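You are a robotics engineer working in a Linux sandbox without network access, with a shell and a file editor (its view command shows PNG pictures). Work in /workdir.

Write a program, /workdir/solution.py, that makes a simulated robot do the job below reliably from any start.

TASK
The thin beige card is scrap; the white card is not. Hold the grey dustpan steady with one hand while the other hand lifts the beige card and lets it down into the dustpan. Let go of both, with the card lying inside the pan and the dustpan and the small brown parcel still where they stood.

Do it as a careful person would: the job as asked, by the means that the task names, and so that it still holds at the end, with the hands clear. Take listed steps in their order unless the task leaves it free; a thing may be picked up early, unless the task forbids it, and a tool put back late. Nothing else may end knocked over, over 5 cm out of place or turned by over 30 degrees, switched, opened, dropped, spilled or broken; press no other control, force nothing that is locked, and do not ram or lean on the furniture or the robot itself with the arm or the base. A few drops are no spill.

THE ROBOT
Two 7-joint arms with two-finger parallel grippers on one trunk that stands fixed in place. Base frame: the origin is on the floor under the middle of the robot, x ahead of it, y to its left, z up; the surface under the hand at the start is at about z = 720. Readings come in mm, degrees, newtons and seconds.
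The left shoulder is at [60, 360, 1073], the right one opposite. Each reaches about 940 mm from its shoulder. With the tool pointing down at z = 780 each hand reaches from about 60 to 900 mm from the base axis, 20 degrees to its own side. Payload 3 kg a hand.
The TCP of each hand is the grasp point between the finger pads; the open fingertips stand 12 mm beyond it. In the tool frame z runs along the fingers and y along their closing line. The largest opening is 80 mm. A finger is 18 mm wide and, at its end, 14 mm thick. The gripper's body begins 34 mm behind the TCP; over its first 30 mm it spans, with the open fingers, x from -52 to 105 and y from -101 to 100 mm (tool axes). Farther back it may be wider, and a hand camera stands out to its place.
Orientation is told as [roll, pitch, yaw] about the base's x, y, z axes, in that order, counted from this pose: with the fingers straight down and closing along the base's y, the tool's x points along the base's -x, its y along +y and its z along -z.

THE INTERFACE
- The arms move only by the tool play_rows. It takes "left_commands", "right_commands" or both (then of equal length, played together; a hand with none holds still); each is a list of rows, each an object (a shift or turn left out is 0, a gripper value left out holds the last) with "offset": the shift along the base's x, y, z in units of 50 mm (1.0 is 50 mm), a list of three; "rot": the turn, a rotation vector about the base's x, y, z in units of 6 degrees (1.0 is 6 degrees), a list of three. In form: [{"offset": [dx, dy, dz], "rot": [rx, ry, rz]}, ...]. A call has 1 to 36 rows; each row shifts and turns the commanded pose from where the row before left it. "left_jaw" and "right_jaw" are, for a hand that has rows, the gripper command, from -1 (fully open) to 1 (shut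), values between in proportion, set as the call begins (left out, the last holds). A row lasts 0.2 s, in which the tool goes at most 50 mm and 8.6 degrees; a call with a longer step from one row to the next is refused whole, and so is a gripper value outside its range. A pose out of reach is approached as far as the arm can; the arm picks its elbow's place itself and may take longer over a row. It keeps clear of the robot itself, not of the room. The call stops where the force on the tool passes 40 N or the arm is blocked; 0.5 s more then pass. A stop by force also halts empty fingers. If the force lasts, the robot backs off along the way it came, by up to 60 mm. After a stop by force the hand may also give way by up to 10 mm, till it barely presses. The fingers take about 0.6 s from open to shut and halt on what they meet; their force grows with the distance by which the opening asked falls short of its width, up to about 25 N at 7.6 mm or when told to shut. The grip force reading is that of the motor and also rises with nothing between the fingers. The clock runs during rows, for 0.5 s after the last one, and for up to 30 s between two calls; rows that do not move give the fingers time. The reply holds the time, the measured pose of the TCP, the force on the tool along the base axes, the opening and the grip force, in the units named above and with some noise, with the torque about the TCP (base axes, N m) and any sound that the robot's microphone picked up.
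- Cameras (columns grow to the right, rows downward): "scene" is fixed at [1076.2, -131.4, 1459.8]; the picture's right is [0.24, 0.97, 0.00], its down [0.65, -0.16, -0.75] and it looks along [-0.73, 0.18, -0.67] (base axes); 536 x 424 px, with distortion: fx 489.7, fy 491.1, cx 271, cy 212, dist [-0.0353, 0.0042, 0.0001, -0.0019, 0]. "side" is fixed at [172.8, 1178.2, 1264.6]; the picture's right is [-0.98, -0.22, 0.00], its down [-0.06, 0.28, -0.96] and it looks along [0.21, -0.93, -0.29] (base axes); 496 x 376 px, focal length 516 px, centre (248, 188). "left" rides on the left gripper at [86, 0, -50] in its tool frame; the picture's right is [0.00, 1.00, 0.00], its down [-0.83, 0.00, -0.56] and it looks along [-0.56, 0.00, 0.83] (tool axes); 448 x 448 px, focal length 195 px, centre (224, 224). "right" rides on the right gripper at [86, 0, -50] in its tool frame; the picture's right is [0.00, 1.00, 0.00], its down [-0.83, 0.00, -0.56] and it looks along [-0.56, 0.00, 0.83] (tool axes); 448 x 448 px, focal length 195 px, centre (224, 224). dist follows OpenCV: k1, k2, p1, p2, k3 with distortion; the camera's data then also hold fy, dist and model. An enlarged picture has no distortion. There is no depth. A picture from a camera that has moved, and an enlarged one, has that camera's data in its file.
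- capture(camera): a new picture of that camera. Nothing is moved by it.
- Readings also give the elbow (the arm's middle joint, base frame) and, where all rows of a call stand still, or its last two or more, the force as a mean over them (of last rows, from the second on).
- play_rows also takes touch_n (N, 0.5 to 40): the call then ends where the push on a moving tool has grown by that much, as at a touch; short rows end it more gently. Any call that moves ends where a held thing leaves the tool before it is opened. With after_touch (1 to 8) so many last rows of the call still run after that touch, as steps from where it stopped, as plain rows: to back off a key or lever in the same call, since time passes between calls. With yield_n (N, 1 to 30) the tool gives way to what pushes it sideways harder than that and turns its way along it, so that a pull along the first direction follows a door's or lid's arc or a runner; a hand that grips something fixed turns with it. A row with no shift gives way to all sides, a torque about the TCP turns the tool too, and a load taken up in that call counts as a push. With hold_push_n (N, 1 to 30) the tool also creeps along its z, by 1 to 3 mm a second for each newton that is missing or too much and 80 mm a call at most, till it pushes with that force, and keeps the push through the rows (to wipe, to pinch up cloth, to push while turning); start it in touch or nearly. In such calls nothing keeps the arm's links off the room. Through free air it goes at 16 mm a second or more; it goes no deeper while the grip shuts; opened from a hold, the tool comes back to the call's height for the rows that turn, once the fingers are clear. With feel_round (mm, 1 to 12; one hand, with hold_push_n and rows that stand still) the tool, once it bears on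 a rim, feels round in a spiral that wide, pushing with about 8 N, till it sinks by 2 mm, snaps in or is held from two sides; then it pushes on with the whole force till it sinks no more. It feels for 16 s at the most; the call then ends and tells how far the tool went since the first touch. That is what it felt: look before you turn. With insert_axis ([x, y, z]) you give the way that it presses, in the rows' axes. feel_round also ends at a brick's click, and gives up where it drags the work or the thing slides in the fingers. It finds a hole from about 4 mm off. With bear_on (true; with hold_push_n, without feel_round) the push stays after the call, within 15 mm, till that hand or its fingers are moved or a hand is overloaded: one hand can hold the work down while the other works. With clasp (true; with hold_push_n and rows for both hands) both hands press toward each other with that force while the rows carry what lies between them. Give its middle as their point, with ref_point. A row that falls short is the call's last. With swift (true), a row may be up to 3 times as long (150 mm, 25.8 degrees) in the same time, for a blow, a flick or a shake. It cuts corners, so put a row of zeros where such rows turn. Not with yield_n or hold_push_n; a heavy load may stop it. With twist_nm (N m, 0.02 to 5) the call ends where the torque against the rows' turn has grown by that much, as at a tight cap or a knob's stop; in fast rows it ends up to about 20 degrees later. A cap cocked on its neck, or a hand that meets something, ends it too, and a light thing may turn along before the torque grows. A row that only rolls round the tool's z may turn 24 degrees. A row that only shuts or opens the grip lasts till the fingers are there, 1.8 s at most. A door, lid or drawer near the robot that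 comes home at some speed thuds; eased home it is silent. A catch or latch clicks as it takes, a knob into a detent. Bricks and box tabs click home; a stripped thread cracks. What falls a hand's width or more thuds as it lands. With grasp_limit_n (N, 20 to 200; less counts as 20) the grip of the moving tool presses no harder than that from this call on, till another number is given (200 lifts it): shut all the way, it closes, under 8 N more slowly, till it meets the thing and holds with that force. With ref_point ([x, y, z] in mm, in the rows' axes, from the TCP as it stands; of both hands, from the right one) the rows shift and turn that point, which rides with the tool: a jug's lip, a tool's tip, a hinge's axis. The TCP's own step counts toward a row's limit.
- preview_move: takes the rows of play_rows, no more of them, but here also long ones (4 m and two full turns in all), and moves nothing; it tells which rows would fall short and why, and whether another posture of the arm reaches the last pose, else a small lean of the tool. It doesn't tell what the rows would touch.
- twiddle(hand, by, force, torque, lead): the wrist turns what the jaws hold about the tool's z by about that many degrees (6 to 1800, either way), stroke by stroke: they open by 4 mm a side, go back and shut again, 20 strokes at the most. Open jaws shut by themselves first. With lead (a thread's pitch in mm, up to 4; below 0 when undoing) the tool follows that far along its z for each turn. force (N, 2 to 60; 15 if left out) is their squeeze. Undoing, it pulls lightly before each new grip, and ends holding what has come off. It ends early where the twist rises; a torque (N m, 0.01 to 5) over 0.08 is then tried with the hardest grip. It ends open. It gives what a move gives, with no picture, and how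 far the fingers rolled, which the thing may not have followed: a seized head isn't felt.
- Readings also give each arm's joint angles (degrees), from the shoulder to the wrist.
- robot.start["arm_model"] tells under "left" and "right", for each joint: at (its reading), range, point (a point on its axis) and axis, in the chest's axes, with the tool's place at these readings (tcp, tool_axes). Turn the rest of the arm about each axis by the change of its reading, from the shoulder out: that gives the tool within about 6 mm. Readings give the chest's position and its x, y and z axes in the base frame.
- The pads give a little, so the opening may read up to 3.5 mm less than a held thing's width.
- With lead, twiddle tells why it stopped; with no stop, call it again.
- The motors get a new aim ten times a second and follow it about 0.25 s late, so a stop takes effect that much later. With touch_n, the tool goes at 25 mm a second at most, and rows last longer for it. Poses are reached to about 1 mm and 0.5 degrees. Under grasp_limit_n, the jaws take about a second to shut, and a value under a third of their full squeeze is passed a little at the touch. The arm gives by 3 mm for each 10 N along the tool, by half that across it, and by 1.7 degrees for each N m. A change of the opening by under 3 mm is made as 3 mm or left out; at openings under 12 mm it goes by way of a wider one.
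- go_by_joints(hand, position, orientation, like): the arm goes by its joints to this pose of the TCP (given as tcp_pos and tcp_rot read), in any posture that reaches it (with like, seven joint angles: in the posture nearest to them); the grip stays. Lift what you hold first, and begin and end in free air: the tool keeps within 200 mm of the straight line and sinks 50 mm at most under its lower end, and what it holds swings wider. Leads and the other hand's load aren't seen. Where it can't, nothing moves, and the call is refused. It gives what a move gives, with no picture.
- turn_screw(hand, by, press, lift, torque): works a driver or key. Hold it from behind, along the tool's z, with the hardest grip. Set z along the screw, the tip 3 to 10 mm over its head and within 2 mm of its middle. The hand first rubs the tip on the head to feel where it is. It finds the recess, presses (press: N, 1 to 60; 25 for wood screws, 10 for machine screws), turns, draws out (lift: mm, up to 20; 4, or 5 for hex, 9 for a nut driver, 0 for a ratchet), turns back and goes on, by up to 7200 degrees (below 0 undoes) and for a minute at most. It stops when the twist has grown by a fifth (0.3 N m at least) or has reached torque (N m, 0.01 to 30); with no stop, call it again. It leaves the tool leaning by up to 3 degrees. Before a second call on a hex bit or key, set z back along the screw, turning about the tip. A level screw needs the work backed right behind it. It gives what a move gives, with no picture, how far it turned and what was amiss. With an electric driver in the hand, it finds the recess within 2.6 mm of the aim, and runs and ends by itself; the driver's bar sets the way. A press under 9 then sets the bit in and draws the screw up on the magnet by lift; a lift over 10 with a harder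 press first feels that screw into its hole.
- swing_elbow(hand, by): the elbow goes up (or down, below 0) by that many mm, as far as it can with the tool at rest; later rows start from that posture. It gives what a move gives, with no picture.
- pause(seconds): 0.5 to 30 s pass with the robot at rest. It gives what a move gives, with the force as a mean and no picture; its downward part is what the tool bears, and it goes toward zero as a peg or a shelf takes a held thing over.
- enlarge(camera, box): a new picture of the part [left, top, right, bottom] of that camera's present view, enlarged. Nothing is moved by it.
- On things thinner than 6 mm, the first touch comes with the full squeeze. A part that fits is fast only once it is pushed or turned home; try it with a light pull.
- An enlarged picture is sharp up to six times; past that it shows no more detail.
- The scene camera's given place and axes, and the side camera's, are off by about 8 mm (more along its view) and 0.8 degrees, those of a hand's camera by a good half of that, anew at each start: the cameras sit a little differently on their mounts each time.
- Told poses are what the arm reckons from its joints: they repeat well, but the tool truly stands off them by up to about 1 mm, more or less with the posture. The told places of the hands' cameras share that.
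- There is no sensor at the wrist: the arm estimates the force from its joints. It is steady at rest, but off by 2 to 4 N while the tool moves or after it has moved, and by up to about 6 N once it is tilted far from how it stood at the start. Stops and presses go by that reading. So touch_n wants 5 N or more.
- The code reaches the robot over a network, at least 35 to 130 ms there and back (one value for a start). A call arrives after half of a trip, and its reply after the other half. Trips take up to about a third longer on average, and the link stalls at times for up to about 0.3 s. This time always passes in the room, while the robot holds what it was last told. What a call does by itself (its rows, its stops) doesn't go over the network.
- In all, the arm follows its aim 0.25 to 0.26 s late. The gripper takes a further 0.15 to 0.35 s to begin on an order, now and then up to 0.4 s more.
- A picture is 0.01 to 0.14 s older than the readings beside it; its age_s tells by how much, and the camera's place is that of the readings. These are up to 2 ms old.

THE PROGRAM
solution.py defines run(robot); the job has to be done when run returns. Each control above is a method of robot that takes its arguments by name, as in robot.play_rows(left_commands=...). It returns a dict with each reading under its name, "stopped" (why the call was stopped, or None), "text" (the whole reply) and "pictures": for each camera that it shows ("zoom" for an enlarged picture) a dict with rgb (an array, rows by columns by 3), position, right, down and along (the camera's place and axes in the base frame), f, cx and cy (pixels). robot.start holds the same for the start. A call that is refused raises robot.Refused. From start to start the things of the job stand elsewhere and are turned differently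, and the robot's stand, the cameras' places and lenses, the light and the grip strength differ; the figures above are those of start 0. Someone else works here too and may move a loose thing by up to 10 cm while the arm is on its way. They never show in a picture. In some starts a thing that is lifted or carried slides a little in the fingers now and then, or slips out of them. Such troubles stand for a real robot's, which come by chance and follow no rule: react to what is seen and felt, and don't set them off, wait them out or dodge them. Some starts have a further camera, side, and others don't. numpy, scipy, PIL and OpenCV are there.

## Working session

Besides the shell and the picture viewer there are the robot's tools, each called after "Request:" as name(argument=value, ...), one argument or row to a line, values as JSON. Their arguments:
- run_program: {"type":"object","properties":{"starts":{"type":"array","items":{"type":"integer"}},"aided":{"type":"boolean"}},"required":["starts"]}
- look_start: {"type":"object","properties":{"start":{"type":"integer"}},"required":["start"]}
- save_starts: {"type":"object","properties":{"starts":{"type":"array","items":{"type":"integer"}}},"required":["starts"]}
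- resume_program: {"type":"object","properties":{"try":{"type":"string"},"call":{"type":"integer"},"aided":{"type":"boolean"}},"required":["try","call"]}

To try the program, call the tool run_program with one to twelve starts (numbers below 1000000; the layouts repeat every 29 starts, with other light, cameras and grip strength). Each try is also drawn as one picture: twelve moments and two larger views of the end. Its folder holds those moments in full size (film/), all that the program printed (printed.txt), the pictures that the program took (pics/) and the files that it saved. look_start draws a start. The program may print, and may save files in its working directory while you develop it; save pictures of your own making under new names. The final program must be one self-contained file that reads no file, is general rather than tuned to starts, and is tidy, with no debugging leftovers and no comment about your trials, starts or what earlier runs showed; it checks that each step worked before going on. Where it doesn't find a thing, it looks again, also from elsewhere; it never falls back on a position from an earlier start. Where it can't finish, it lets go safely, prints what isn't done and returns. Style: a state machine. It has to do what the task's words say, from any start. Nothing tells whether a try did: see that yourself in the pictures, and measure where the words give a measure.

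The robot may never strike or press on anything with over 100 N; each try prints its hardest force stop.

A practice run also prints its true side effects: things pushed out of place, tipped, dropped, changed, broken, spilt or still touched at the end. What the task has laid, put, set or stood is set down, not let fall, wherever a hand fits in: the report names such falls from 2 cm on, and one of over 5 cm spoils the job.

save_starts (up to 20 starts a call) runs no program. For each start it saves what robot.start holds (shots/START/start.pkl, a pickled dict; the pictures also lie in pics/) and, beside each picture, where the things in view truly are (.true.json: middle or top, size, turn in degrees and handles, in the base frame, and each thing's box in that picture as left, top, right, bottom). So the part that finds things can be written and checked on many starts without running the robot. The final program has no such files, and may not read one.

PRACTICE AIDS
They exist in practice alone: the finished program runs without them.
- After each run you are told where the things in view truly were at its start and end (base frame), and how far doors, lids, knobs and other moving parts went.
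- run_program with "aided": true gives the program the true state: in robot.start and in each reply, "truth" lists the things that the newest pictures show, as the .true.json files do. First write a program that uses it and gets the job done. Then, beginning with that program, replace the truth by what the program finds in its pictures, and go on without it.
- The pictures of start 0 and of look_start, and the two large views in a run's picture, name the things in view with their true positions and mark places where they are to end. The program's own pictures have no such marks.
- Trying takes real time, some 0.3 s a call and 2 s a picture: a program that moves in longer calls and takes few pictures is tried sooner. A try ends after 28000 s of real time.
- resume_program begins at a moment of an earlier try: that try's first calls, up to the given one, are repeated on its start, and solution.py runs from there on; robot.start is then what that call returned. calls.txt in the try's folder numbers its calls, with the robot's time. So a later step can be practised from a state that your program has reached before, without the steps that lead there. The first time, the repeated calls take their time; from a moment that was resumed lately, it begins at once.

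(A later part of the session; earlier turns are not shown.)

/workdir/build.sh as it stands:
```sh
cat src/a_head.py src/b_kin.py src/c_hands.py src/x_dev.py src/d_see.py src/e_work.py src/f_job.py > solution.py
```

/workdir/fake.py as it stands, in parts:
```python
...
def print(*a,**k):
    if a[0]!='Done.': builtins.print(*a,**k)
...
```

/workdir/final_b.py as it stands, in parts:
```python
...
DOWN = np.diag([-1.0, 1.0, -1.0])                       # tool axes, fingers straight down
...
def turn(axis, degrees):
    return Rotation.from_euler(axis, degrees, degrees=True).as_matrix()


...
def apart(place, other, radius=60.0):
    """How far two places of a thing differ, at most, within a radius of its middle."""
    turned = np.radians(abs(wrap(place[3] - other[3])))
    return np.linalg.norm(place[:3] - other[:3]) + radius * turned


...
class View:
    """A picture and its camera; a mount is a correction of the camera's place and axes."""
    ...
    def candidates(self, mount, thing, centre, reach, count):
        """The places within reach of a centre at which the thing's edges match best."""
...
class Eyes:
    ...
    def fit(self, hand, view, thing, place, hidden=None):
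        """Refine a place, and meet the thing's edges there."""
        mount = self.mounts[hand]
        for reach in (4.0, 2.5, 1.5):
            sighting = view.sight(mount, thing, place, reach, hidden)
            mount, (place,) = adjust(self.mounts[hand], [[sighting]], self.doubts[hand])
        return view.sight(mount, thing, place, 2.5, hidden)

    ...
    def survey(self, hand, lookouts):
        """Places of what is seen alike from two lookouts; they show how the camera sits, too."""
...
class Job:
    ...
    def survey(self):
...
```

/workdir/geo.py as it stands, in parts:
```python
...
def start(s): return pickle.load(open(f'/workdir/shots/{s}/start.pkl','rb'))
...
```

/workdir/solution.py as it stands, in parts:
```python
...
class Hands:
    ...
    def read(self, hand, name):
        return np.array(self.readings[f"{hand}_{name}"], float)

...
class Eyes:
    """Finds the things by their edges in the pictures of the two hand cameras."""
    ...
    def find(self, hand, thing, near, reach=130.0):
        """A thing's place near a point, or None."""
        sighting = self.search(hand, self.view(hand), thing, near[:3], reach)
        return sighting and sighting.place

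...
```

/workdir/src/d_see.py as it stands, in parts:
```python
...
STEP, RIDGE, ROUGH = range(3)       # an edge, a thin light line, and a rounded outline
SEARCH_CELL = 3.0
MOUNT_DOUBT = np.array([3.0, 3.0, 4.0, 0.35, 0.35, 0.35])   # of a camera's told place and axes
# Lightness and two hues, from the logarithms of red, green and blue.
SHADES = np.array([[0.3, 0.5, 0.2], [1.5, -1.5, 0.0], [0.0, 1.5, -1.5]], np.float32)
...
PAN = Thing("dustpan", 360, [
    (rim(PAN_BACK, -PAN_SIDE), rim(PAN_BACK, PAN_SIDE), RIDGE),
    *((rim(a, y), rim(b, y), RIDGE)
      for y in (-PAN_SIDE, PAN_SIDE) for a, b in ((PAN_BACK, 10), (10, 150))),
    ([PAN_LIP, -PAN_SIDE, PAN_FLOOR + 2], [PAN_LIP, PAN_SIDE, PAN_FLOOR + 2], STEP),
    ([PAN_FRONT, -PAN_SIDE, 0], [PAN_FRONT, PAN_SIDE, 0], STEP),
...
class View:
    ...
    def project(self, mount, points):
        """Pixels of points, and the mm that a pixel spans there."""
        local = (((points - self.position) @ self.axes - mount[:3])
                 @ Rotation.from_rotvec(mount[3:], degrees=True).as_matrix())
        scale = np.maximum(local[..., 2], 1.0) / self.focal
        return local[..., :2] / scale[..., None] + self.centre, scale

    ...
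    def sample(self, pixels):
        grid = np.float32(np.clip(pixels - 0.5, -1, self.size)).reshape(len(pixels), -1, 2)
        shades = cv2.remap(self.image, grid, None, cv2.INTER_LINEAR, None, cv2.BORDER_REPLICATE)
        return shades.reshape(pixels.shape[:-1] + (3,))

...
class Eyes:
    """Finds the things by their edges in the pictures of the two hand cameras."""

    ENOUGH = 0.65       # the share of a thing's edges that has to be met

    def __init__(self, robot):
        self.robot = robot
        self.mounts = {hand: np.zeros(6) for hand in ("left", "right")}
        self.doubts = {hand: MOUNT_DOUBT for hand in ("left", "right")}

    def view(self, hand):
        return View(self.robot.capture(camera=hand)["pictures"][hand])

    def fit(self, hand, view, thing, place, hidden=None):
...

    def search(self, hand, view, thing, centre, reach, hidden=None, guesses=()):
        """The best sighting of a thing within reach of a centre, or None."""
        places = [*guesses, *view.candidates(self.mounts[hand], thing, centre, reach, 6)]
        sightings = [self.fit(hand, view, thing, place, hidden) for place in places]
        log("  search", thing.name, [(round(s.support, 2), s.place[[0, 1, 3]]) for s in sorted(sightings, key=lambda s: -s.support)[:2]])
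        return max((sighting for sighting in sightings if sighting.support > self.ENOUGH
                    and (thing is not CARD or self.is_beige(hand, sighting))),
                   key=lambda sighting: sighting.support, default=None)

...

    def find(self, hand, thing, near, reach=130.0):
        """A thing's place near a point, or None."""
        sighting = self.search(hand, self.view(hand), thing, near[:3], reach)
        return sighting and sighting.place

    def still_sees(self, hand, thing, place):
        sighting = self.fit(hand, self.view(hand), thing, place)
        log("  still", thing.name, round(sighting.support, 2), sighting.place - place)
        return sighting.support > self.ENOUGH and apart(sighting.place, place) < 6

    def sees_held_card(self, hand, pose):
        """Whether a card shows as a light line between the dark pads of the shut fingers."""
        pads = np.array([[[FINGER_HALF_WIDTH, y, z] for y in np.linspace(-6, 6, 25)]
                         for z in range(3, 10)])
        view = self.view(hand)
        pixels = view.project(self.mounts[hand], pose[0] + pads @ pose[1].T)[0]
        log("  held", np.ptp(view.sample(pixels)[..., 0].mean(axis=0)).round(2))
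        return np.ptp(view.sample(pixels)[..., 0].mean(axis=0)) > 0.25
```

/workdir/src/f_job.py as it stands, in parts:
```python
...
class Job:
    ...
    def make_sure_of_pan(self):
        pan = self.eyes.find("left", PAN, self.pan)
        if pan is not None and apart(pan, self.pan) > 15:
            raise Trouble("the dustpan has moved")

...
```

Request:
run_program(
  starts=[232,238,239,240,242,243,246,247,248,249,253,255],
)

```text
start 232: the program ran to its end; ended at 127 s after 67 calls; force stops 0; side effects: none; picture: runs/032_start232/film.png
truly, at the start (base frame, mm): dustpan middle [449.0, -194.0, 752.0], turned 2.0 degrees; contents card middle [400.0, 294.0, 820.0], turned -90.0 degrees; polythene sleeve middle [660.0, 200.0, 720.0], its own corners [[562.0, 265.0, 720.0], [569.0, 125.0, 720.0], [759.0, 135.0, 720.0], [751.0, 275.0, 720.0]], 100% lying open; sponge middle [610.0, 40.0, 736.0]; small parcel middle [450.0, 300.0, 770.0], turned -90.0 degrees; red-ink marker pen middle [635.0, 348.0, 730.0], turned 168.0 degrees; marker cap middle [687.0, 337.0, 731.0], turned 168.0 degrees; sealer arm middle [970.0, 272.0, 875.0], turned to -24.0 degrees (shut -24.0, open 0.0); contents card middle [660.0, 450.0, 720.0], turned -104.0 degrees; cotton wick middle [885.0, -7.0, 783.0]; sealer timer dial middle [915.0, 125.0, 754.0], turned to 0.0 degrees (shut 0.0, open 120.0); water pot middle [885.0, 4.0, 766.0], turned -90.0 degrees; cushion machine switch middle [895.0, -370.0, 844.0], turned to -10.0 degrees (shut -10.0, open 10.0)
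truly, at the end (base frame, mm): dustpan middle [449.0, -193.0, 752.0], turned 2.0 degrees; contents card middle [494.0, -242.0, 724.0], turned -166.0 degrees; small parcel middle [450.0, 300.0, 770.0], turned -90.0 degrees; red-ink marker pen middle [635.0, 348.0, 730.0], turned 168.0 degrees; polythene sleeve middle [660.0, 200.0, 720.0], its own corners [[562.0, 265.0, 720.0], [569.0, 125.0, 720.0], [759.0, 135.0, 720.0], [751.0, 275.0, 720.0]], 100% lying open; sponge middle [610.0, 40.0, 736.0]; marker cap middle [687.0, 337.0, 731.0], turned 168.0 degrees
truly, parts that move: sealer arm turns from -24 (shut) to 0 (open) degrees: -24 at the start, -24 to -24 on the way, -24 at the end; sealer timer dial turns from 0 (shut) to 120 (open) degrees: 0 at the start, 0 to 0 on the way, 0 at the end; cushion machine switch turns from -10 (shut) to 10 (open) degrees: -10 at the start, -10 to -10 on the way, -10 at the end; third bench drawer slides from 0 (shut) to 320 (open) mm: 0 at the start, 0 to 0 on the way, 0 at the end; second bench drawer slides from 0 (shut) to 320 (open) mm: 0 at the start, 0 to 0 on the way, 0 at the end; tape dispenser lever turns from 0 (shut) to 65 (open) degrees: -0 at the start, -0 to -0 on the way, -0 at the end
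Done.

start 238: the program ran to its end; ended at 139 s after 67 calls; force stops 0; side effects: none; picture: runs/032_start238/film.png
truly, at the start (base frame, mm): dustpan middle [501.0, -227.0, 752.0], turned -12.0 degrees; contents card middle [450.0, 244.0, 820.0], turned -90.0 degrees; small parcel middle [500.0, 250.0, 770.0], turned -90.0 degrees; polythene sleeve middle [710.0, 150.0, 720.0], its own corners [[611.0, 215.0, 720.0], [619.0, 75.0, 720.0], [809.0, 85.0, 720.0], [801.0, 225.0, 720.0]], 100% lying open; red-ink marker pen middle [685.0, 298.0, 730.0], turned 168.0 degrees; sponge middle [660.0, -10.0, 736.0]; marker cap middle [737.0, 287.0, 731.0], turned 168.0 degrees; contents card middle [710.0, 400.0, 720.0], turned -104.0 degrees
truly, at the end (base frame, mm): dustpan middle [501.0, -230.0, 752.0], turned -12.0 degrees; contents card middle [530.0, -277.0, 724.0], turned 152.0 degrees; small parcel middle [500.0, 250.0, 770.0], turned -90.0 degrees; red-ink marker pen middle [685.0, 298.0, 730.0], turned 168.0 degrees; polythene sleeve middle [710.0, 150.0, 720.0], its own corners [[611.0, 215.0, 720.0], [619.0, 75.0, 720.0], [809.0, 85.0, 720.0], [801.0, 225.0, 720.0]], 100% lying open; marker cap middle [737.0, 287.0, 731.0], turned 168.0 degrees
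truly, parts that move: third bench drawer slides from 0 (shut) to 320 (open) mm: 0 at the start, 0 to 0 on the way, 0 at the end; fourth bench drawer slides from 0 (shut) to 320 (open) mm: 0 at the start, 0 to 0 on the way, 0 at the end; cushion machine switch turns from -10 (shut) to 10 (open) degrees: -10 at the start, -10 to -10 on the way, -10 at the end; tape dispenser lever turns from 0 (shut) to 65 (open) degrees: -0 at the start, -0 to -0 on the way, -0 at the end
Done.

start 239: the program ran to its end; ended at 143 s after 68 calls; force stops 0; side effects: none; picture: runs/032_start239/film.png
truly, at the start (base frame, mm): dustpan middle [441.0, -291.0, 752.0], turned -4.0 degrees; contents card middle [400.0, 194.0, 820.0], turned -90.0 degrees; small parcel middle [450.0, 200.0, 770.0], turned -90.0 degrees; sponge middle [610.0, -60.0, 736.0]; polythene sleeve middle [660.0, 100.0, 720.0], its own corners [[561.0, 165.0, 720.0], [569.0, 25.0, 720.0], [759.0, 35.0, 720.0], [751.0, 175.0, 720.0]], 100% lying open; red-ink marker pen middle [635.0, 248.0, 730.0], turned 168.0 degrees; marker cap middle [687.0, 237.0, 731.0], turned 168.0 degrees; contents card middle [660.0, 350.0, 720.0], turned -104.0 degrees
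truly, at the end (base frame, mm): dustpan middle [441.0, -292.0, 752.0], turned -4.0 degrees; contents card middle [476.0, -345.0, 724.0], turned 156.0 degrees; small parcel middle [450.0, 200.0, 770.0], turned -90.0 degrees; red-ink marker pen middle [635.0, 248.0, 730.0], turned 168.0 degrees; marker cap middle [687.0, 237.0, 731.0], turned 168.0 degrees; contents card middle [660.0, 350.0, 720.0], turned -104.0 degrees; polythene sleeve middle [660.0, 100.0, 720.0], its own corners [[561.0, 165.0, 720.0], [569.0, 25.0, 720.0], [759.0, 35.0, 720.0], [751.0, 175.0, 720.0]], 100% lying open
Done.

start 240: the program ran to its end; ended at 123 s after 67 calls; force stops 0; side effects: none; picture: runs/032_start240/film.png
truly, at the start (base frame, mm): dustpan middle [458.0, -187.0, 752.0], turned 7.0 degrees; contents card middle [400.0, 294.0, 820.0], turned -90.0 degrees; small parcel middle [450.0, 300.0, 770.0], turned -90.0 degrees; polythene sleeve middle [660.0, 200.0, 720.0], its own corners [[562.0, 265.0, 720.0], [569.0, 125.0, 720.0], [759.0, 135.0, 720.0], [751.0, 275.0, 720.0]], 100% lying open; cushion machine switch middle [895.0, -370.0, 844.0], turned to -10.0 degrees (shut -10.0, open 10.0); red-ink marker pen middle [635.0, 348.0, 730.0], turned 168.0 degrees; sponge middle [610.0, 40.0, 736.0]; marker cap middle [687.0, 337.0, 731.0], turned 168.0 degrees; tape dispenser lever middle [930.0, -191.0, 888.0], turned to -0.0 degrees (shut 0.0, open 65.0)
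truly, at the end (base frame, mm): dustpan middle [458.0, -189.0, 752.0], turned 7.0 degrees; contents card middle [507.0, -233.0, 724.0], turned -174.0 degrees; small parcel middle [450.0, 300.0, 770.0], turned -90.0 degrees; red-ink marker pen middle [635.0, 348.0, 730.0], turned 168.0 degrees; polythene sleeve middle [660.0, 200.0, 720.0], its own corners [[562.0, 265.0, 720.0], [569.0, 125.0, 720.0], [759.0, 135.0, 720.0], [751.0, 275.0, 720.0]], 100% lying open; sponge middle [610.0, 40.0, 736.0]; marker cap middle [687.0, 337.0, 731.0], turned 168.0 degrees
truly, parts that move: cushion machine switch turns from -10 (shut) to 10 (open) degrees: -10 at the start, -10 to -10 on the way, -10 at the end; tape dispenser lever turns from 0 (shut) to 65 (open) degrees: -0 at the start, -0 to -0 on the way, -0 at the end
Done.

start 242: the program ran to its end; ended at 140 s after 67 calls; force stops 0; side effects: none; picture: runs/032_start242/film.png
truly, at the start (base frame, mm): dustpan middle [468.0, -266.0, 752.0], turned -85.0 degrees; contents card middle [400.0, 294.0, 820.0], turned -90.0 degrees; small parcel middle [450.0, 300.0, 770.0], turned -90.0 degrees; sponge middle [610.0, 40.0, 736.0]
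truly, at the end (base frame, mm): dustpan middle [470.0, -265.0, 752.0], turned -84.0 degrees; contents card middle [524.0, -299.0, 724.0], turned -88.0 degrees; small parcel middle [450.0, 300.0, 770.0], turned -90.0 degrees; red-ink marker pen middle [635.0, 348.0, 730.0], turned 168.0 degrees; polythene sleeve middle [660.0, 200.0, 720.0], its own corners [[561.0, 265.0, 720.0], [569.0, 125.0, 720.0], [759.0, 135.0, 720.0], [751.0, 275.0, 720.0]], 100% lying open; sponge middle [610.0, 40.0, 736.0]; marker cap middle [687.0, 337.0, 731.0], turned 168.0 degrees
truly, parts that move: third bench drawer slides from 0 (shut) to 320 (open) mm: 0 at the start, 0 to 0 on the way, 0 at the end; second bench drawer slides from 0 (shut) to 320 (open) mm: 0 at the start, 0 to 0 on the way, 0 at the end; tape dispenser lever turns from 0 (shut) to 65 (open) degrees: -0 at the start, -0 to -0 on the way, -0 at the end; start button slides from 0 (shut) to 3 (open) mm: -0 at the start, -0 to -0 on the way, -0 at the end
Done.

start 243: the program ran to its end; ended at 127 s after 67 calls; force stops 0; side effects: none; picture: runs/032_start243/film.png
truly, at the start (base frame, mm): dustpan middle [460.0, -252.0, 752.0], turned 5.0 degrees; contents card middle [400.0, 194.0, 820.0], turned -90.0 degrees; small parcel middle [450.0, 200.0, 770.0], turned -90.0 degrees; polythene sleeve middle [660.0, 100.0, 720.0], its own corners [[562.0, 165.0, 720.0], [569.0, 25.0, 720.0], [759.0, 35.0, 720.0], [751.0, 175.0, 720.0]], 100% lying open; red-ink marker pen middle [635.0, 248.0, 730.0], turned 168.0 degrees; marker cap middle [687.0, 237.0, 731.0], turned 168.0 degrees; sponge middle [610.0, -60.0, 736.0]; cushion machine switch middle [895.0, -470.0, 844.0],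 turned to -10.0 degrees (shut -10.0, open 10.0); contents card middle [660.0, 350.0, 720.0], turned -104.0 degrees; tape dispenser lever middle [930.0, -291.0, 888.0], turned to -0.0 degrees (shut 0.0, open 65.0); bare tape core middle [910.0, -370.0, 755.0], turned -90.0 degrees; second bench drawer middle [516.0, 230.0, 589.0], slid to 0.0 (shut 0.0, open 320.0); sealer arm middle [970.0, 172.0, 875.0], turned to -24.0 degrees (shut -24.0, open 0.0); air cushion machine middle [954.0, -540.0, 780.0], turned -90.0 degrees; sealer timer dial middle [915.0, 25.0, 754.0], turned to 0.0 degrees (shut 0.0, open 120.0)
truly, at the end (base frame, mm): dustpan middle [460.0, -248.0, 752.0], turned 4.0 degrees; contents card middle [503.0, -294.0, 724.0], turned -178.0 degrees; small parcel middle [450.0, 200.0, 770.0], turned -90.0 degrees; red-ink marker pen middle [635.0, 248.0, 730.0], turned 168.0 degrees; marker cap middle [687.0, 237.0, 731.0], turned 168.0 degrees; contents card middle [660.0, 350.0, 720.0], turned -104.0 degrees; polythene sleeve middle [660.0, 100.0, 720.0], its own corners [[562.0, 165.0, 720.0], [569.0, 25.0, 720.0], [759.0, 35.0, 720.0], [751.0, 175.0, 720.0]], 100% lying open
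truly, parts that move: cushion machine switch turns from -10 (shut) to 10 (open) degrees: -10 at the start, -10 to -10 on the way, -10 at the end; tape dispenser lever turns from 0 (shut) to 65 (open) degrees: -0 at the start, -0 to -0 on the way, -0 at the end; second bench drawer slides from 0 (shut) to 320 (open) mm: 0 at the start, 0 to 0 on the way, 0 at the end; sealer arm turns from -24 (shut) to 0 (open) degrees: -24 at the start, -24 to -24 on the way, -24 at the end; sealer timer dial turns from 0 (shut) to 120 (open) degrees: 0 at the start, 0 to 0 on the way, 0 at the end; third bench drawer slides from 0 (shut) to 320 (open) mm: 0 at the start, 0 to 0 on the way, 0 at the end; fourth bench drawer slides from 0 (shut) to 320 (open) mm: 0 at the start, 0 to 0 on the way, 0 at the end
Done.

start 246: the program ran to its end; ended at 144 s after 67 calls; force stops 0; side effects: none; picture: runs/032_start246/film.png
truly, at the start (base frame, mm): dustpan middle [498.0, -228.0, 752.0], turned -10.0 degrees; contents card middle [450.0, 244.0, 820.0], turned -90.0 degrees; small parcel middle [500.0, 250.0, 770.0], turned -90.0 degrees; sponge middle [660.0, -10.0, 736.0]; third bench drawer middle [567.0, -149.0, 589.0], slid to 0.0 (shut 0.0, open 320.0)
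truly, at the end (base frame, mm): dustpan middle [498.0, -228.0, 752.0], turned -10.0 degrees; contents card middle [532.0, -221.0, 724.0], turned 106.0 degrees; small parcel middle [500.0, 250.0, 770.0], turned -90.0 degrees; red-ink marker pen middle [685.0, 298.0, 730.0], turned 168.0 degrees; polythene sleeve middle [710.0, 150.0, 720.0], its own corners [[612.0, 215.0, 720.0], [619.0, 75.0, 720.0], [809.0, 85.0, 720.0], [801.0, 225.0, 720.0]], 100% lying open; marker cap middle [737.0, 287.0, 731.0], turned 168.0 degrees
truly, parts that move: third bench drawer slides from 0 (shut) to 320 (open) mm: 0 at the start, 0 to 0 on the way, 0 at the end; tape dispenser lever turns from 0 (shut) to 65 (open) degrees: -0 at the start, -0 to -0 on the way, -0 at the end
Done.

start 247: the program ran to its end; ended at 158 s after 69 calls; force stops 0; side effects: none; picture: runs/032_start247/film.png
truly, at the start (base frame, mm): dustpan middle [436.0, -228.0, 752.0], turned -10.0 degrees; contents card middle [400.0, 244.0, 820.0], turned -90.0 degrees; polythene sleeve middle [660.0, 150.0, 720.0], its own corners [[561.0, 215.0, 720.0], [569.0, 75.0, 720.0], [759.0, 85.0, 720.0], [751.0, 225.0, 720.0]], 100% lying open; sponge middle [610.0, -10.0, 736.0]; small parcel middle [450.0, 250.0, 770.0], turned -90.0 degrees; red-ink marker pen middle [635.0, 298.0, 730.0], turned 168.0 degrees; marker cap middle [687.0, 287.0, 731.0], turned 168.0 degrees; sealer arm middle [970.0, 222.0, 875.0], turned to -24.0 degrees (shut -24.0, open 0.0); cotton wick middle [885.0, -56.0, 783.0]; contents card middle [660.0, 400.0, 720.0], turned -104.0 degrees; sealer timer dial middle [915.0, 75.0, 754.0], turned to 0.0 degrees (shut 0.0, open 120.0); water pot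 middle [885.0, -46.0, 766.0], turned -90.0 degrees
truly, at the end (base frame, mm): dustpan middle [436.0, -229.0, 752.0], turned -9.0 degrees; contents card middle [461.0, -272.0, 724.0], turned 111.0 degrees; small parcel middle [450.0, 250.0, 770.0], turned -90.0 degrees; red-ink marker pen middle [635.0, 298.0, 730.0], turned 168.0 degrees; polythene sleeve middle [660.0, 150.0, 720.0], its own corners [[561.0, 215.0, 720.0], [569.0, 75.0, 720.0], [759.0, 85.0, 720.0], [751.0, 225.0, 720.0]], 100% lying open; marker cap middle [687.0, 287.0, 731.0], turned 168.0 degrees; contents card middle [660.0, 400.0, 720.0], turned -104.0 degrees; sponge middle [610.0, -10.0, 736.0]
truly, parts that move: sealer arm turns from -24 (shut) to 0 (open) degrees: -24 at the start, -24 to -24 on the way, -24 at the end; sealer timer dial turns from 0 (shut) to 120 (open) degrees: 0 at the start, 0 to 0 on the way, 0 at the end; cushion machine switch turns from -10 (shut) to 10 (open) degrees: -10 at the start, -10 to -10 on the way, -10 at the end; tape dispenser lever turns from 0 (shut) to 65 (open) degrees: -0 at the start, -0 to -0 on the way, -0 at the end
Done.

start 248: the program ran to its end; ended at 232 s after 140 calls; force stops 0; side effects: none; picture: runs/032_start248/film.png
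truly, at the start (base frame, mm): dustpan middle [485.0, -246.0, 752.0], turned -2.0 degrees; contents card middle [450.0, 194.0, 820.0], turned -90.0 degrees; small parcel middle [500.0, 200.0, 770.0], turned -90.0 degrees; red-ink marker pen middle [685.0, 248.0, 730.0], turned 168.0 degrees; polythene sleeve middle [710.0, 100.0, 720.0], its own corners [[611.0, 165.0, 720.0], [619.0, 25.0, 720.0], [809.0, 35.0, 720.0], [801.0, 175.0, 720.0]], 100% lying open; marker cap middle [737.0, 237.0, 731.0], turned 168.0 degrees; sponge middle [660.0, -60.0, 736.0]; contents card middle [710.0, 350.0, 720.0], turned -104.0 degrees; second bench drawer middle [566.0, 230.0, 589.0], slid to 0.0 (shut 0.0, open 320.0)
truly, at the end (base frame, mm): dustpan middle [485.0, -248.0, 752.0], turned -2.0 degrees; contents card middle [525.0, -282.0, 724.0], turned 163.0 degrees; small parcel middle [497.0, 199.0, 770.0], turned -90.0 degrees; red-ink marker pen middle [685.0, 248.0, 730.0], turned 168.0 degrees; marker cap middle [737.0, 237.0, 731.0], turned 168.0 degrees; contents card middle [710.0, 350.0, 720.0], turned -104.0 degrees
truly, parts that move: second bench drawer slides from 0 (shut) to 320 (open) mm: 0 at the start, 0 to 0 on the way, 0 at the end; third bench drawer slides from 0 (shut) to 320 (open) mm: 0 at the start, 0 to 0 on the way, 0 at the end; ink pad lid turns from 0 (shut) to 175 (open) degrees: 170 at the start, 170 to 170 on the way, 170 at the end; postal scale tare button slides from 0 (shut) to 2 (open) mm: -0 at the start, -0 to -0 on the way, -0 at the end; fourth bench drawer slides from 0 (shut) to 320 (open) mm: 0 at the start, 0 to 0 on the way, 0 at the end; tape dispenser lever turns from 0 (shut) to 65 (open) degrees: -0 at the start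, -0 to -0 on the way, -0 at the end
Done.

start 249: the program ran to its end; ended at 164 s after 81 calls; force stops 0; side effects: none; picture: runs/032_start249/film.png
truly, at the start (base frame, mm): dustpan middle [519.0, -254.0, 752.0], turned 1.0 degrees; contents card middle [450.0, 244.0, 820.0], turned -90.0 degrees; polythene sleeve middle [710.0, 150.0, 720.0], its own corners [[612.0, 215.0, 720.0], [619.0, 75.0, 720.0], [809.0, 85.0, 720.0], [801.0, 225.0, 720.0]], 100% lying open; small parcel middle [500.0, 250.0, 770.0], turned -90.0 degrees; sponge middle [660.0, -10.0, 736.0]; red-ink marker pen middle [685.0, 298.0, 730.0], turned 168.0 degrees; marker cap middle [737.0, 287.0, 731.0], turned 168.0 degrees; sealer arm middle [1020.0, 222.0, 875.0], turned to -24.0 degrees (shut -24.0, open 0.0); contents card middle [710.0, 400.0, 720.0], turned -104.0 degrees; cotton wick middle [935.0, -57.0, 783.0]; sealer timer dial middle [965.0, 75.0, 754.0], turned to 0.0 degrees (shut 0.0, open 120.0); water pot middle [935.0, -46.0, 766.0], turned -90.0 degrees
truly, at the end (base frame, mm): dustpan middle [494.0, -293.0, 752.0], turned 1.0 degrees; contents card middle [542.0, -333.0, 724.0], turned -179.0 degrees; small parcel middle [500.0, 250.0, 770.0], turned -90.0 degrees; red-ink marker pen middle [685.0, 298.0, 730.0], turned 168.0 degrees; polythene sleeve middle [710.0, 150.0, 720.0], its own corners [[612.0, 215.0, 720.0], [619.0, 75.0, 720.0], [809.0, 85.0, 720.0], [801.0, 225.0, 720.0]], 100% lying open; marker cap middle [737.0, 287.0, 731.0], turned 168.0 degrees
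truly, parts that move: sealer arm turns from -24 (shut) to 0 (open) degrees: -24 at the start, -24 to -24 on the way, -24 at the end; sealer timer dial turns from 0 (shut) to 120 (open) degrees: 0 at the start, 0 to 0 on the way, 0 at the end; tape dispenser lever turns from 0 (shut) to 65 (open) degrees: -0 at the start, -0 to -0 on the way, -0 at the end
hold_pan: the dustpan has moved
Done.

start 253: the program ran to its end; ended at 137 s after 67 calls; force stops 0; side effects: none; picture: runs/032_start253/film.png
truly, at the start (base frame, mm): dustpan middle [410.0, -252.0, 752.0], turned -94.0 degrees; contents card middle [400.0, 244.0, 820.0], turned -90.0 degrees; small parcel middle [450.0, 250.0, 770.0], turned -90.0 degrees; sponge middle [610.0, -10.0, 736.0]; polythene sleeve middle [660.0, 150.0, 720.0], its own corners [[561.0, 215.0, 720.0], [569.0, 75.0, 720.0], [759.0, 85.0, 720.0], [751.0, 225.0, 720.0]], 100% lying open; red-ink marker pen middle [635.0, 298.0, 730.0], turned 168.0 degrees; marker cap middle [687.0, 287.0, 731.0], turned 168.0 degrees
truly, at the end (base frame, mm): dustpan middle [410.0, -252.0, 752.0], turned -94.0 degrees; contents card middle [431.0, -288.0, 724.0], turned -39.0 degrees; small parcel middle [450.0, 250.0, 770.0], turned -90.0 degrees; red-ink marker pen middle [635.0, 298.0, 730.0], turned 168.0 degrees; polythene sleeve middle [660.0, 150.0, 720.0], its own corners [[561.0, 215.0, 720.0], [569.0, 75.0, 720.0], [759.0, 85.0, 720.0], [751.0, 225.0, 720.0]], 100% lying open; marker cap middle [687.0, 287.0, 731.0], turned 168.0 degrees; contents card middle [660.0, 400.0, 720.0], turned -104.0 degrees; sponge middle [610.0, -10.0, 736.0]
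truly, parts that move: tape dispenser lever turns from 0 (shut) to 65 (open) degrees: -0 at the start, -0 to -0 on the way, -0 at the end; start button slides from 0 (shut) to 3 (open) mm: -0 at the start, -0 to -0 on the way, -0 at the end; cushion machine switch turns from -10 (shut) to 10 (open) degrees: -10 at the start, -10 to -10 on the way, -10 at the end
Done.

start 255: the program ran to its end; ended at 127 s after 67 calls; force stops 0; side effects: none; picture: runs/032_start255/film.png
truly, at the start (base frame, mm): dustpan middle [488.0, -191.0, 752.0], turned -3.0 degrees; contents card middle [450.0, 294.0, 820.0], turned -90.0 degrees; small parcel middle [500.0, 300.0, 770.0], turned -90.0 degrees; polythene sleeve middle [710.0, 200.0, 720.0], its own corners [[612.0, 265.0, 720.0], [619.0, 125.0, 720.0], [809.0, 135.0, 720.0], [801.0, 275.0, 720.0]], 100% lying open; sponge middle [660.0, 40.0, 736.0]; red-ink marker pen middle [685.0, 348.0, 730.0], turned 168.0 degrees; marker cap middle [737.0, 337.0, 731.0], turned 168.0 degrees; contents card middle [710.0, 450.0, 720.0], turned -104.0 degrees; cushion machine switch middle [945.0, -370.0, 844.0], turned to -10.0 degrees (shut -10.0, open 10.0); sealer arm middle [1020.0, 272.0, 875.0], turned to -24.0 degrees (shut -24.0, open 0.0); cotton wick middle [935.0, -7.0, 783.0]; sealer timer dial middle [965.0, 125.0, 754.0], turned to 0.0 degrees (shut 0.0, open 120.0); water pot middle [935.0, 4.0, 766.0], turned -90.0 degrees
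truly, at the end (base frame, mm): dustpan middle [488.0, -191.0, 752.0], turned -3.0 degrees; contents card middle [521.0, -222.0, 724.0], turned 115.0 degrees; small parcel middle [500.0, 300.0, 770.0], turned -90.0 degrees; red-ink marker pen middle [685.0, 348.0, 730.0], turned 168.0 degrees; polythene sleeve middle [710.0, 200.0, 720.0], its own corners [[612.0, 265.0, 720.0], [619.0, 125.0, 720.0], [809.0, 135.0, 720.0], [801.0, 275.0, 720.0]], 100% lying open; sponge middle [660.0, 40.0, 736.0]; marker cap middle [737.0, 337.0, 731.0], turned 168.0 degrees
truly, parts that move: cushion machine switch turns from -10 (shut) to 10 (open) degrees: -10 at the start, -10 to -10 on the way, -10 at the end; sealer arm turns from -24 (shut) to 0 (open) degrees: -24 at the start, -24 to -24 on the way, -24 at the end; sealer timer dial turns from 0 (shut) to 120 (open) degrees: 0 at the start, 0 to 0 on the way, 0 at the end; third bench drawer slides from 0 (shut) to 320 (open) mm: 0 at the start, 0 to 0 on the way, 0 at the end; second bench drawer slides from 0 (shut) to 320 (open) mm: 0 at the start, 0 to 0 on the way, 0 at the end; tape dispenser lever turns from 0 (shut) to 65 (open) degrees: -0 at the start, -0 to -0 on the way, -0 at the end
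Done.
```

```bash
cd /workdir && sed -n 12,34p runs/032_start249/calls.txt | tr '\n' ';'; ls runs/032_start249/film; python3 - <<'EOF'
import sys,glob,json,numpy as np,cv2
sys.path.insert(0,'/workdir')
import solution as S
def load(p):
    j=json.load(open(p[:-4]+'.json')); j['rgb']=cv2.imread(p)[:,:,::-1].copy(); return j
class R:
    def capture(s,camera): return {'pictures':{camera:s.pic}}
ps=sorted(glob.glob('runs/032_start249/pics/*_left.png'))[2:6]
r=R(); e=S.Eyes(r)
for p in ps:
    r.pic=load(p); print(p[-12:], e.find('left',S.PAN,np.array([519,-254,720.])))
cv2.imwrite('viz/m162.png',np.hstack([cv2.resize(cv2.imread(p)[200:400,80:380],None,fx=1.3,fy=1.3) for p in ps]))
EOF
```

```text
12 14.2 s capture;13 26.3 s go_by_joints;14 27.0 s play_rows;15 27.1 s capture;16 30.1 s play_rows;17 30.1 s capture;18 32.9 s play_rows;19 36.5 s go_by_joints;20 37.8 s play_rows;21 37.9 s capture;22 41.7 s go_by_joints;23 42.4 s play_rows;24 42.5 s capture;25 68.6 s go_by_joints;26 69.4 s play_rows;27 69.4 s capture;28 72.5 s play_rows;29 72.5 s capture;30 76.0 s play_rows;31 76.0 s capture;32 79.7 s play_rows;33 81.5 s play_rows;34 81.6 s preview_move;00_0s.png
01_13s.png
02_33s.png
03_42s.png
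04_76s.png
05_88s.png
06_101s.png
07_113s.png
08_130s.png
09_139s.png
10_155s.png
11_164s.png
007_left.png [ 520.88930772 -253.13894137  720.            0.86795334]
018_left.png [ 519.58037456 -253.80844635  720.            1.20211565]
020_left.png [ 495.2363203  -295.66547608  720.            1.28226074]
033_left.png [ 495.10919236 -295.28325605  720.            1.25456851]
```

View /workdir/viz/m162.png

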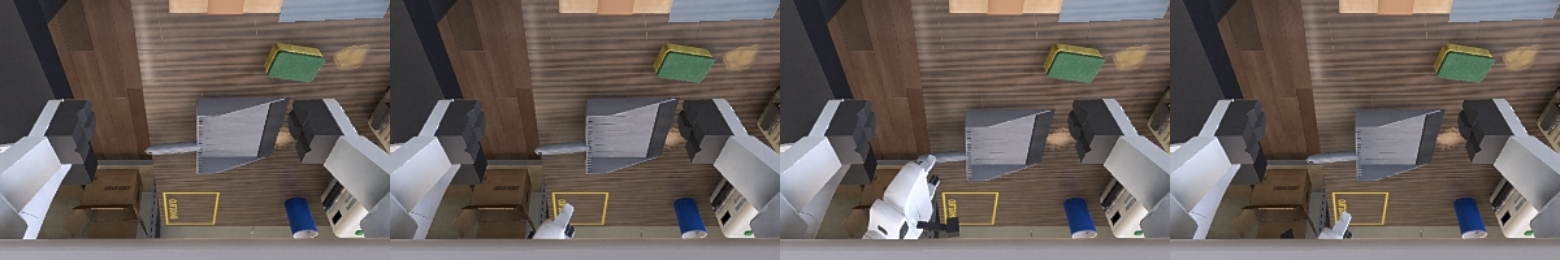

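```bash
cd /workdir && cat > panl.py <<'EOF'
import sys,glob,json,numpy as np,cv2,os,re
from multiprocessing import Pool
sys.path.insert(0,'/workdir')
import final_b as S
cv2.setNumThreads(1)
def load(p):
    j=json.load(open(p[:-4]+'.json')); j['rgb']=cv2.imread(p)[:,:,::-1].copy(); return j
class R:
    def capture(s,camera): return {'pictures':{camera:s.q.pop(0)}}
def one(d):
    L=sorted(glob.glob(d+'/pics/*_left.png'))[1:]; Rr=sorted(glob.glob(d+'/pics/*_right.png'))[1:]
    r=R(); e=S.Eyes(r)
    n0=int(Rr[0][-13:-10]); n1=int(Rr[1][-13:-10])
    r.q=[load(p) for p in L if int(p[-12:-9])<n0]
    if e.survey('left',range(len(r.q))) is None: return d,None
    r.q=[load(p) for p in Rr[:2]]
    pl=e.survey('right',range(2))
    if pl is None: return d,None
    pan=pl[0]; out=[]
    for p in [p for p in L if int(p[-12:-9])>n1][:3:2]:
        v=S.View(load(p))
        ss=[e.fit('left',v,S.PAN,c) for c in v.candidates(e.mounts['left'],S.PAN,pan[:3],130,6)]
        old=e.fit('left',v,S.PAN,pan)
        near=max([s.support for s in ss if S.apart(s.place,pan)<=15],default=0); far=max([s.support for s in ss if S.apart(s.place,pan)>15],default=0)
        b=max(ss,key=lambda s:s.support)
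        out.append('%.2f %.2f far %.2f d%2.0f'%(old.support,near,far,S.apart(b.place,pan)))
    # the held card
    r.q=[]; held=[]
    return d[5:],int(pan[3]),out
ds=sorted(glob.glob('runs/019_*')+glob.glob('runs/020_*')+glob.glob('runs/032_*'))
with Pool(2) as pool:
    res=[x for x in pool.map(one,ds,1)]
for x in sorted(res,key=lambda x:x[2][0] if x[1] is not None else '')[:40]: print(*x)
EOF
OMP_NUM_THREADS=1 OPENBLAS_NUM_THREADS=1 timeout 570 python3 panl.py | tr -d "[]',"
```

```text
019_start162 0 0.61 0.61 far 0.00 d 3 0.60 0.60 far 0.25 d 3
032_start243 4 0.68 0.68 far 0.47 d 5 0.77 0.77 far 0.54 d 5
032_start253 -93 0.70 0.70 far 0.29 d 5 0.68 0.68 far 0.29 d 5
032_start238 -12 0.70 0.70 far 0.46 d 2 0.68 0.68 far 0.47 d 2
032_start255 -2 0.76 0.76 far 0.48 d 4 0.78 0.78 far 0.56 d 5
032_start242 -84 0.77 0.77 far 0.40 d 9 0.76 0.76 far 0.39 d 9
019_start152 -3 0.77 0.77 far 0.51 d 1 0.83 0.83 far 0.32 d 1
019_start166 -94 0.80 0.80 far 0.32 d 8 0.77 0.77 far 0.53 d 8
032_start239 -4 0.80 0.80 far 0.55 d 1 0.79 0.79 far 0.52 d 1
032_start246 -10 0.80 0.80 far 0.57 d 2 0.83 0.83 far 0.58 d 2
019_start155 -84 0.81 0.81 far 0.38 d 7 0.73 0.73 far 0.35 d 7
032_start247 -9 0.82 0.82 far 0.57 d 3 0.87 0.87 far 0.60 d 3
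019_start159 -10 0.83 0.83 far 0.59 d 2 0.82 0.82 far 0.58 d 2
019_start160 -9 0.84 0.84 far 0.60 d 4 0.87 0.87 far 0.59 d 4
019_start151 -11 0.85 0.85 far 0.57 d 4 0.85 0.85 far 0.57 d 3
019_start173 -2 0.86 0.86 far 0.62 d 4 0.86 0.86 far 0.62 d 4
020_start205 99 0.87 0.87 far 0.34 d 2 0.83 0.83 far 0.32 d 1
019_start145 1 0.88 0.88 far 0.63 d 3 0.89 0.89 far 0.62 d 3
020_start208 73 0.90 0.90 far 0.58 d 2 0.92 0.92 far 0.39 d 2
020_start212 111 0.90 0.90 far 0.60 d 5 0.92 0.92 far 0.61 d 4
020_start225 75 0.90 0.91 far 0.37 d 3 0.89 0.90 far 0.38 d 3
020_start222 88 0.91 0.91 far 0.46 d 5 0.89 0.89 far 0.46 d 5
032_start232 1 0.91 0.91 far 0.63 d 4 0.93 0.93 far 0.63 d 4
032_start248 -1 0.91 0.91 far 0.64 d 3 0.88 0.88 far 0.63 d 3
020_start207 82 0.92 0.92 far 0.41 d 3 0.87 0.87 far 0.40 d 3
020_start223 98 0.92 0.92 far 0.45 d 3 0.92 0.92 far 0.44 d 3
020_start215 86 0.92 0.93 far 0.41 d 3 0.95 0.95 far 0.48 d 3
032_start249 1 0.92 0.93 far 0.67 d 1 0.16 0.00 far 0.86 d49
032_start240 7 0.93 0.93 far 0.64 d 5 0.93 0.93 far 0.64 d 5
019_start153 7 0.93 0.93 far 0.66 d 3 0.94 0.94 far 0.65 d 3
020_start216 102 0.95 0.95 far 0.37 d 2 0.93 0.93 far 0.38 d 2
020_start221 83 0.95 0.95 far 0.45 d 1 0.96 0.96 far 0.61 d 1
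020_start204 78 0.96 0.96 far 0.39 d 6 0.94 0.94 far 0.60 d 5
020_start206 105 0.96 0.96 far 0.42 d 6 0.95 0.95 far 0.42 d 6
```

```bash
cd /workdir && python3 - <<'EOF'
def sub(f,a,b):
    s=open(f).read(); assert s.count(a)==1,(f,a,s.count(a)); open(f,'w').write(s.replace(a,b))
d='src/d_see.py'; f='src/f_job.py'
sub(d,'''    ENOUGH = 0.65       # the share of a thing's edges that has to be met

''','')
sub(d,'''SEARCH_CELL = 3.0
''','''SEARCH_CELL = 3.0
ENOUGH, GLIMPSE = 0.65, 0.45        # the share of a thing's edges to be met, near by and from afar
''')
sub(d,'''centre, reach, hidden=None, guesses=()):''','''centre, reach, hidden=None, guesses=(), enough=ENOUGH):''')
sub(d,'''if sighting.support > self.ENOUGH
''','''if sighting.support > enough
''')
sub(d,'''    def find(self, hand, thing, near, reach=130.0):
        """A thing's place near a point, or None."""
        sighting = self.search(hand, self.view(hand), thing, near[:3], reach)
''','''    def find(self, hand, thing, near, **options):
        """A thing's place near a point, or None."""
        sighting = self.search(hand, self.view(hand), thing, near[:3], 130, **options)
''')
sub(d,'sighting.support > self.ENOUGH and apart','sighting.support > ENOUGH and apart')
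sub(f,'pan = self.eyes.find("left", PAN, self.pan)','pan = self.eyes.find("left", PAN, self.pan, guesses=[self.pan], enough=GLIMPSE)')
EOF
python3 final.py && cp solution.py final_c.py && python3 - <<'EOF'
import sys,glob,json,numpy as np,cv2
sys.path.insert(0,'/workdir')
import solution as S
def load(p):
    j=json.load(open(p[:-4]+'.json')); j['rgb']=cv2.imread(p)[:,:,::-1].copy(); return j
CAM=np.array([[0,1,0],[-0.83,0,-0.56],[-0.56,0,0.83]]).T
out=[];ims=[]
for d in sorted(glob.glob('runs/032_*')):
    p=sorted(glob.glob(d+'/pics/*_left.png'))[-3]
    v=S.View(load(p)); R=v.axes@np.linalg.inv(CAM); pos=v.position-R@[86,0,-50]
    pads=np.array([[[9,y,z] for y in np.linspace(-6,6,25)] for z in range(3,10)])
    out.append(round(float(np.ptp(v.sample(v.project(np.zeros(6),pos+pads@R.T)[0])[...,0].mean(0))),2))
    ims.append(cv2.resize(cv2.imread(p)[260:360,194:254],None,fx=2,fy=2))
print(out); cv2.imwrite('viz/m162.png',np.hstack(ims))
EOF
```

```text
unused local candidates score
1224 lines
[1.52, 1.51, 1.35, 1.75, 1.33, 0.46, 0.72, 1.5, 1.53, 1.16, 1.59, 1.49]
```

View /workdir/viz/m162.png

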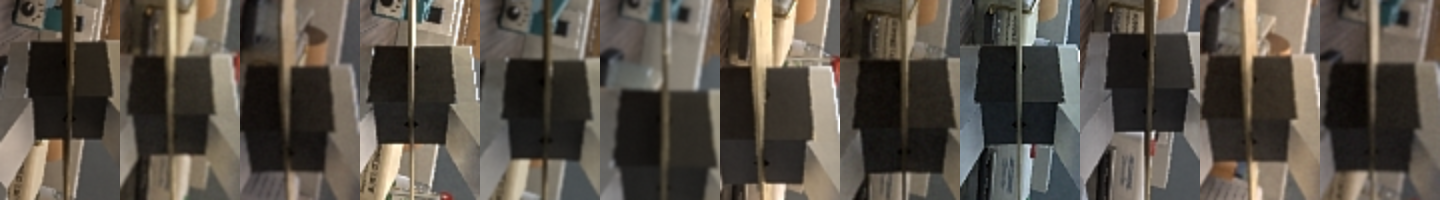

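```bash
cd /workdir && cat > held.py <<'EOF'
import sys,glob,json,numpy as np,cv2
from multiprocessing import Pool
sys.path.insert(0,'/workdir')
import final_c as S
def load(p):
    j=json.load(open(p[:-4]+'.json')); j['rgb']=cv2.imread(p)[:,:,::-1].copy(); return j
class R:
    def capture(s,camera): return {'pictures':{camera:s.q.pop(0)}}
def one(d):
    L=sorted(glob.glob(d+'/pics/*_left.png')); r=R(); e=S.Eyes(r)
    r.q=[load(p) for p in L[1:3]]; e.survey('left',range(2))
    # the camera's told seat on the tool, from the start picture, where the tool points straight down
    import pickle
    v0=S.View(load(L[0])); v=S.View(load(L[-3]))
    CAM=S.DOWN.T@v0.axes; Rt=v.axes@np.linalg.inv(CAM)
    n=int(d.split('start')[1]); st=pickle.load(open(f'shots/{n}/start.pkl','rb'))
    R0=S.turn('xyz',st['left_tcp_rot'])@S.DOWN; CAM=R0.T@v0.axes; Rt=v.axes@np.linalg.inv(CAM)
    pos=v.position-Rt@(R0.T@(v0.position-st['left_tcp_pos']))
    pads=np.array([[[9,y,z] for y in np.linspace(-6,6,25)] for z in range(0,8)])
    px=v.project(e.mounts['left'],pos+pads@Rt.T)[0]
    prof=np.median(v.sample(px)[...,0],0)
    im=cv2.resize(cv2.imread(L[-3])[260:360,194:254],None,fx=2,fy=2)
    cv2.polylines(im,[np.int32((np.array([px[0,0],px[0,-1],px[-1,-1],px[-1,0]])-[194,260])*2)],True,(0,0,255))
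    return round(float(np.ptp(prof)),2),im
with Pool(2) as pool: res=pool.map(one,sorted(glob.glob('runs/032_*')))
print([x[0] for x in res]); cv2.imwrite('viz/m162.png',np.hstack([x[1] for x in res]))
EOF
echo
```

```text
(no output)
```

Request:
save_starts(
  starts=[232,238,239,240,242,243,246,247,248,249,253,255],
)

```text
shots/232: start.pkl, pics/000_scene.true.json, pics/000_right.true.json, pics/000_left.true.json, pics/000_side.true.json
shots/238: start.pkl, pics/000_scene.true.json, pics/000_right.true.json, pics/000_left.true.json, pics/000_side.true.json
shots/239: start.pkl, pics/000_scene.true.json, pics/000_right.true.json, pics/000_left.true.json, pics/000_side.true.json
shots/240: start.pkl, pics/000_scene.true.json, pics/000_right.true.json, pics/000_left.true.json, pics/000_side.true.json
shots/242: start.pkl, pics/000_scene.true.json, pics/000_right.true.json, pics/000_left.true.json, pics/000_side.true.json
shots/243: start.pkl, pics/000_scene.true.json, pics/000_right.true.json, pics/000_left.true.json, pics/000_side.true.json
shots/246: start.pkl, pics/000_scene.true.json, pics/000_right.true.json, pics/000_left.true.json, pics/000_side.true.json
shots/247: start.pkl, pics/000_scene.true.json, pics/000_right.true.json, pics/000_left.true.json, pics/000_side.true.json
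shots/248: start.pkl, pics/000_scene.true.json, pics/000_right.true.json, pics/000_left.true.json, pics/000_side.true.json
shots/249: start.pkl, pics/000_scene.true.json, pics/000_right.true.json, pics/000_left.true.json, pics/000_side.true.json
shots/253: start.pkl, pics/000_scene.true.json, pics/000_right.true.json, pics/000_left.true.json, pics/000_side.true.json
shots/255: start.pkl, pics/000_scene.true.json, pics/000_right.true.json, pics/000_left.true.json, pics/000_side.true.json
```

```bash
cd /workdir && OMP_NUM_THREADS=1 python3 held.py
```

```text
[1.29, 1.26, 1.38, 1.72, 0.91, 1.18, 1.47, 1.23, 1.74, 1.07, 1.37, 1.43]
```

View /workdir/viz/m162.png

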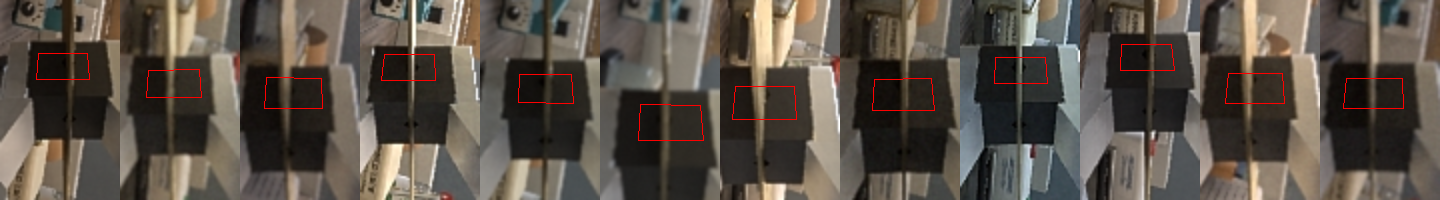

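```bash
cd /workdir && python3 - <<'EOF'
def sub(f,a,b):
    s=open(f).read(); assert s.count(a)==1,(f,a,s.count(a)); open(f,'w').write(s.replace(a,b))
d='src/d_see.py'
sub(d,'for z in range(3, 10)])','for z in range(8)])')
sub(d,'.mean(axis=0)) > 0.25','.mean(axis=0)) > 0.35')
EOF
python3 final.py && cp solution.py final_c.py && python3 -c "import solution" && md5sum solution.py && grep -n "open(\|import \|print(\|truth\|trial\|start [0-9]" solution.py; diff final_a.py solution.py | grep '^>' | cut -c3-
```

```text
unused local candidates score
1224 lines
75ccc4e8712ff73020630b6d7cfa4397  solution.py
5:import collections
6:import itertools
8:import cv2
9:import numpy as np
10:from scipy.optimize import least_squares
11:from scipy.spatial.transform import Rotation
957:                print(f"{state.__name__}: {trouble}")
961:        print("Not done: " + "; ".join(sorted(self.faults)) if self.faults else "Done.")
    def feel_down(self, hand, pose):
        """Sink to a pose, or to where something is touched twice at the same height."""
        touched_at = pose[0][2]
        for _ in range(4):
            stopped = self.move(hand, [pose], stride=2.5, touch_n=5.0)
            position, rotation = self.pose(hand)
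            if not stopped or abs(position[2] - touched_at) < 4:
                return
            touched_at = position[2]
            self.move(hand, [(position + UP * 5, rotation)], stride=5.0)

ENOUGH, GLIMPSE = 0.65, 0.45        # the share of a thing's edges to be met, near by and from afar
    def search(self, hand, view, thing, centre, reach, hidden=None, guesses=(), enough=ENOUGH):
        return max((sighting for sighting in sightings if sighting.support > enough
    def find(self, hand, thing, near, **options):
        sighting = self.search(hand, self.view(hand), thing, near[:3], 130, **options)
        return sighting.support > ENOUGH and apart(sighting.place, place) < 6

    def sees_held_card(self, hand, pose):
        """Whether a card shows as a light line between the dark pads of the shut fingers."""
        pads = np.array([[[FINGER_HALF_WIDTH, y, z] for y in np.linspace(-6, 6, 25)]
                         for z in range(8)])
        view = self.view(hand)
        pixels = view.project(self.mounts[hand], pose[0] + pads @ pose[1].T)[0]
        return np.ptp(view.sample(pixels)[..., 0].mean(axis=0)) > 0.35
LAY_FEEL = 32.0             # a card that has slid in the fingers may touch this much sooner
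    def holds_card(self):
        return self.eyes.sees_held_card("left", self.hands.pose("left"))
        pan = self.eyes.find("left", PAN, self.pan, guesses=[self.pan], enough=GLIMPSE)
        hands.grip("left", 0)
        if not self.holds_card() and self.eyes.still_sees("left", CARD, self.card):
        hands.reach("left", [(position + UP * LAY_FEEL, rotation)], stride=8.0)
        hands.feel_down("left", (position, rotation))
        if self.grasp and self.holds_card():
```

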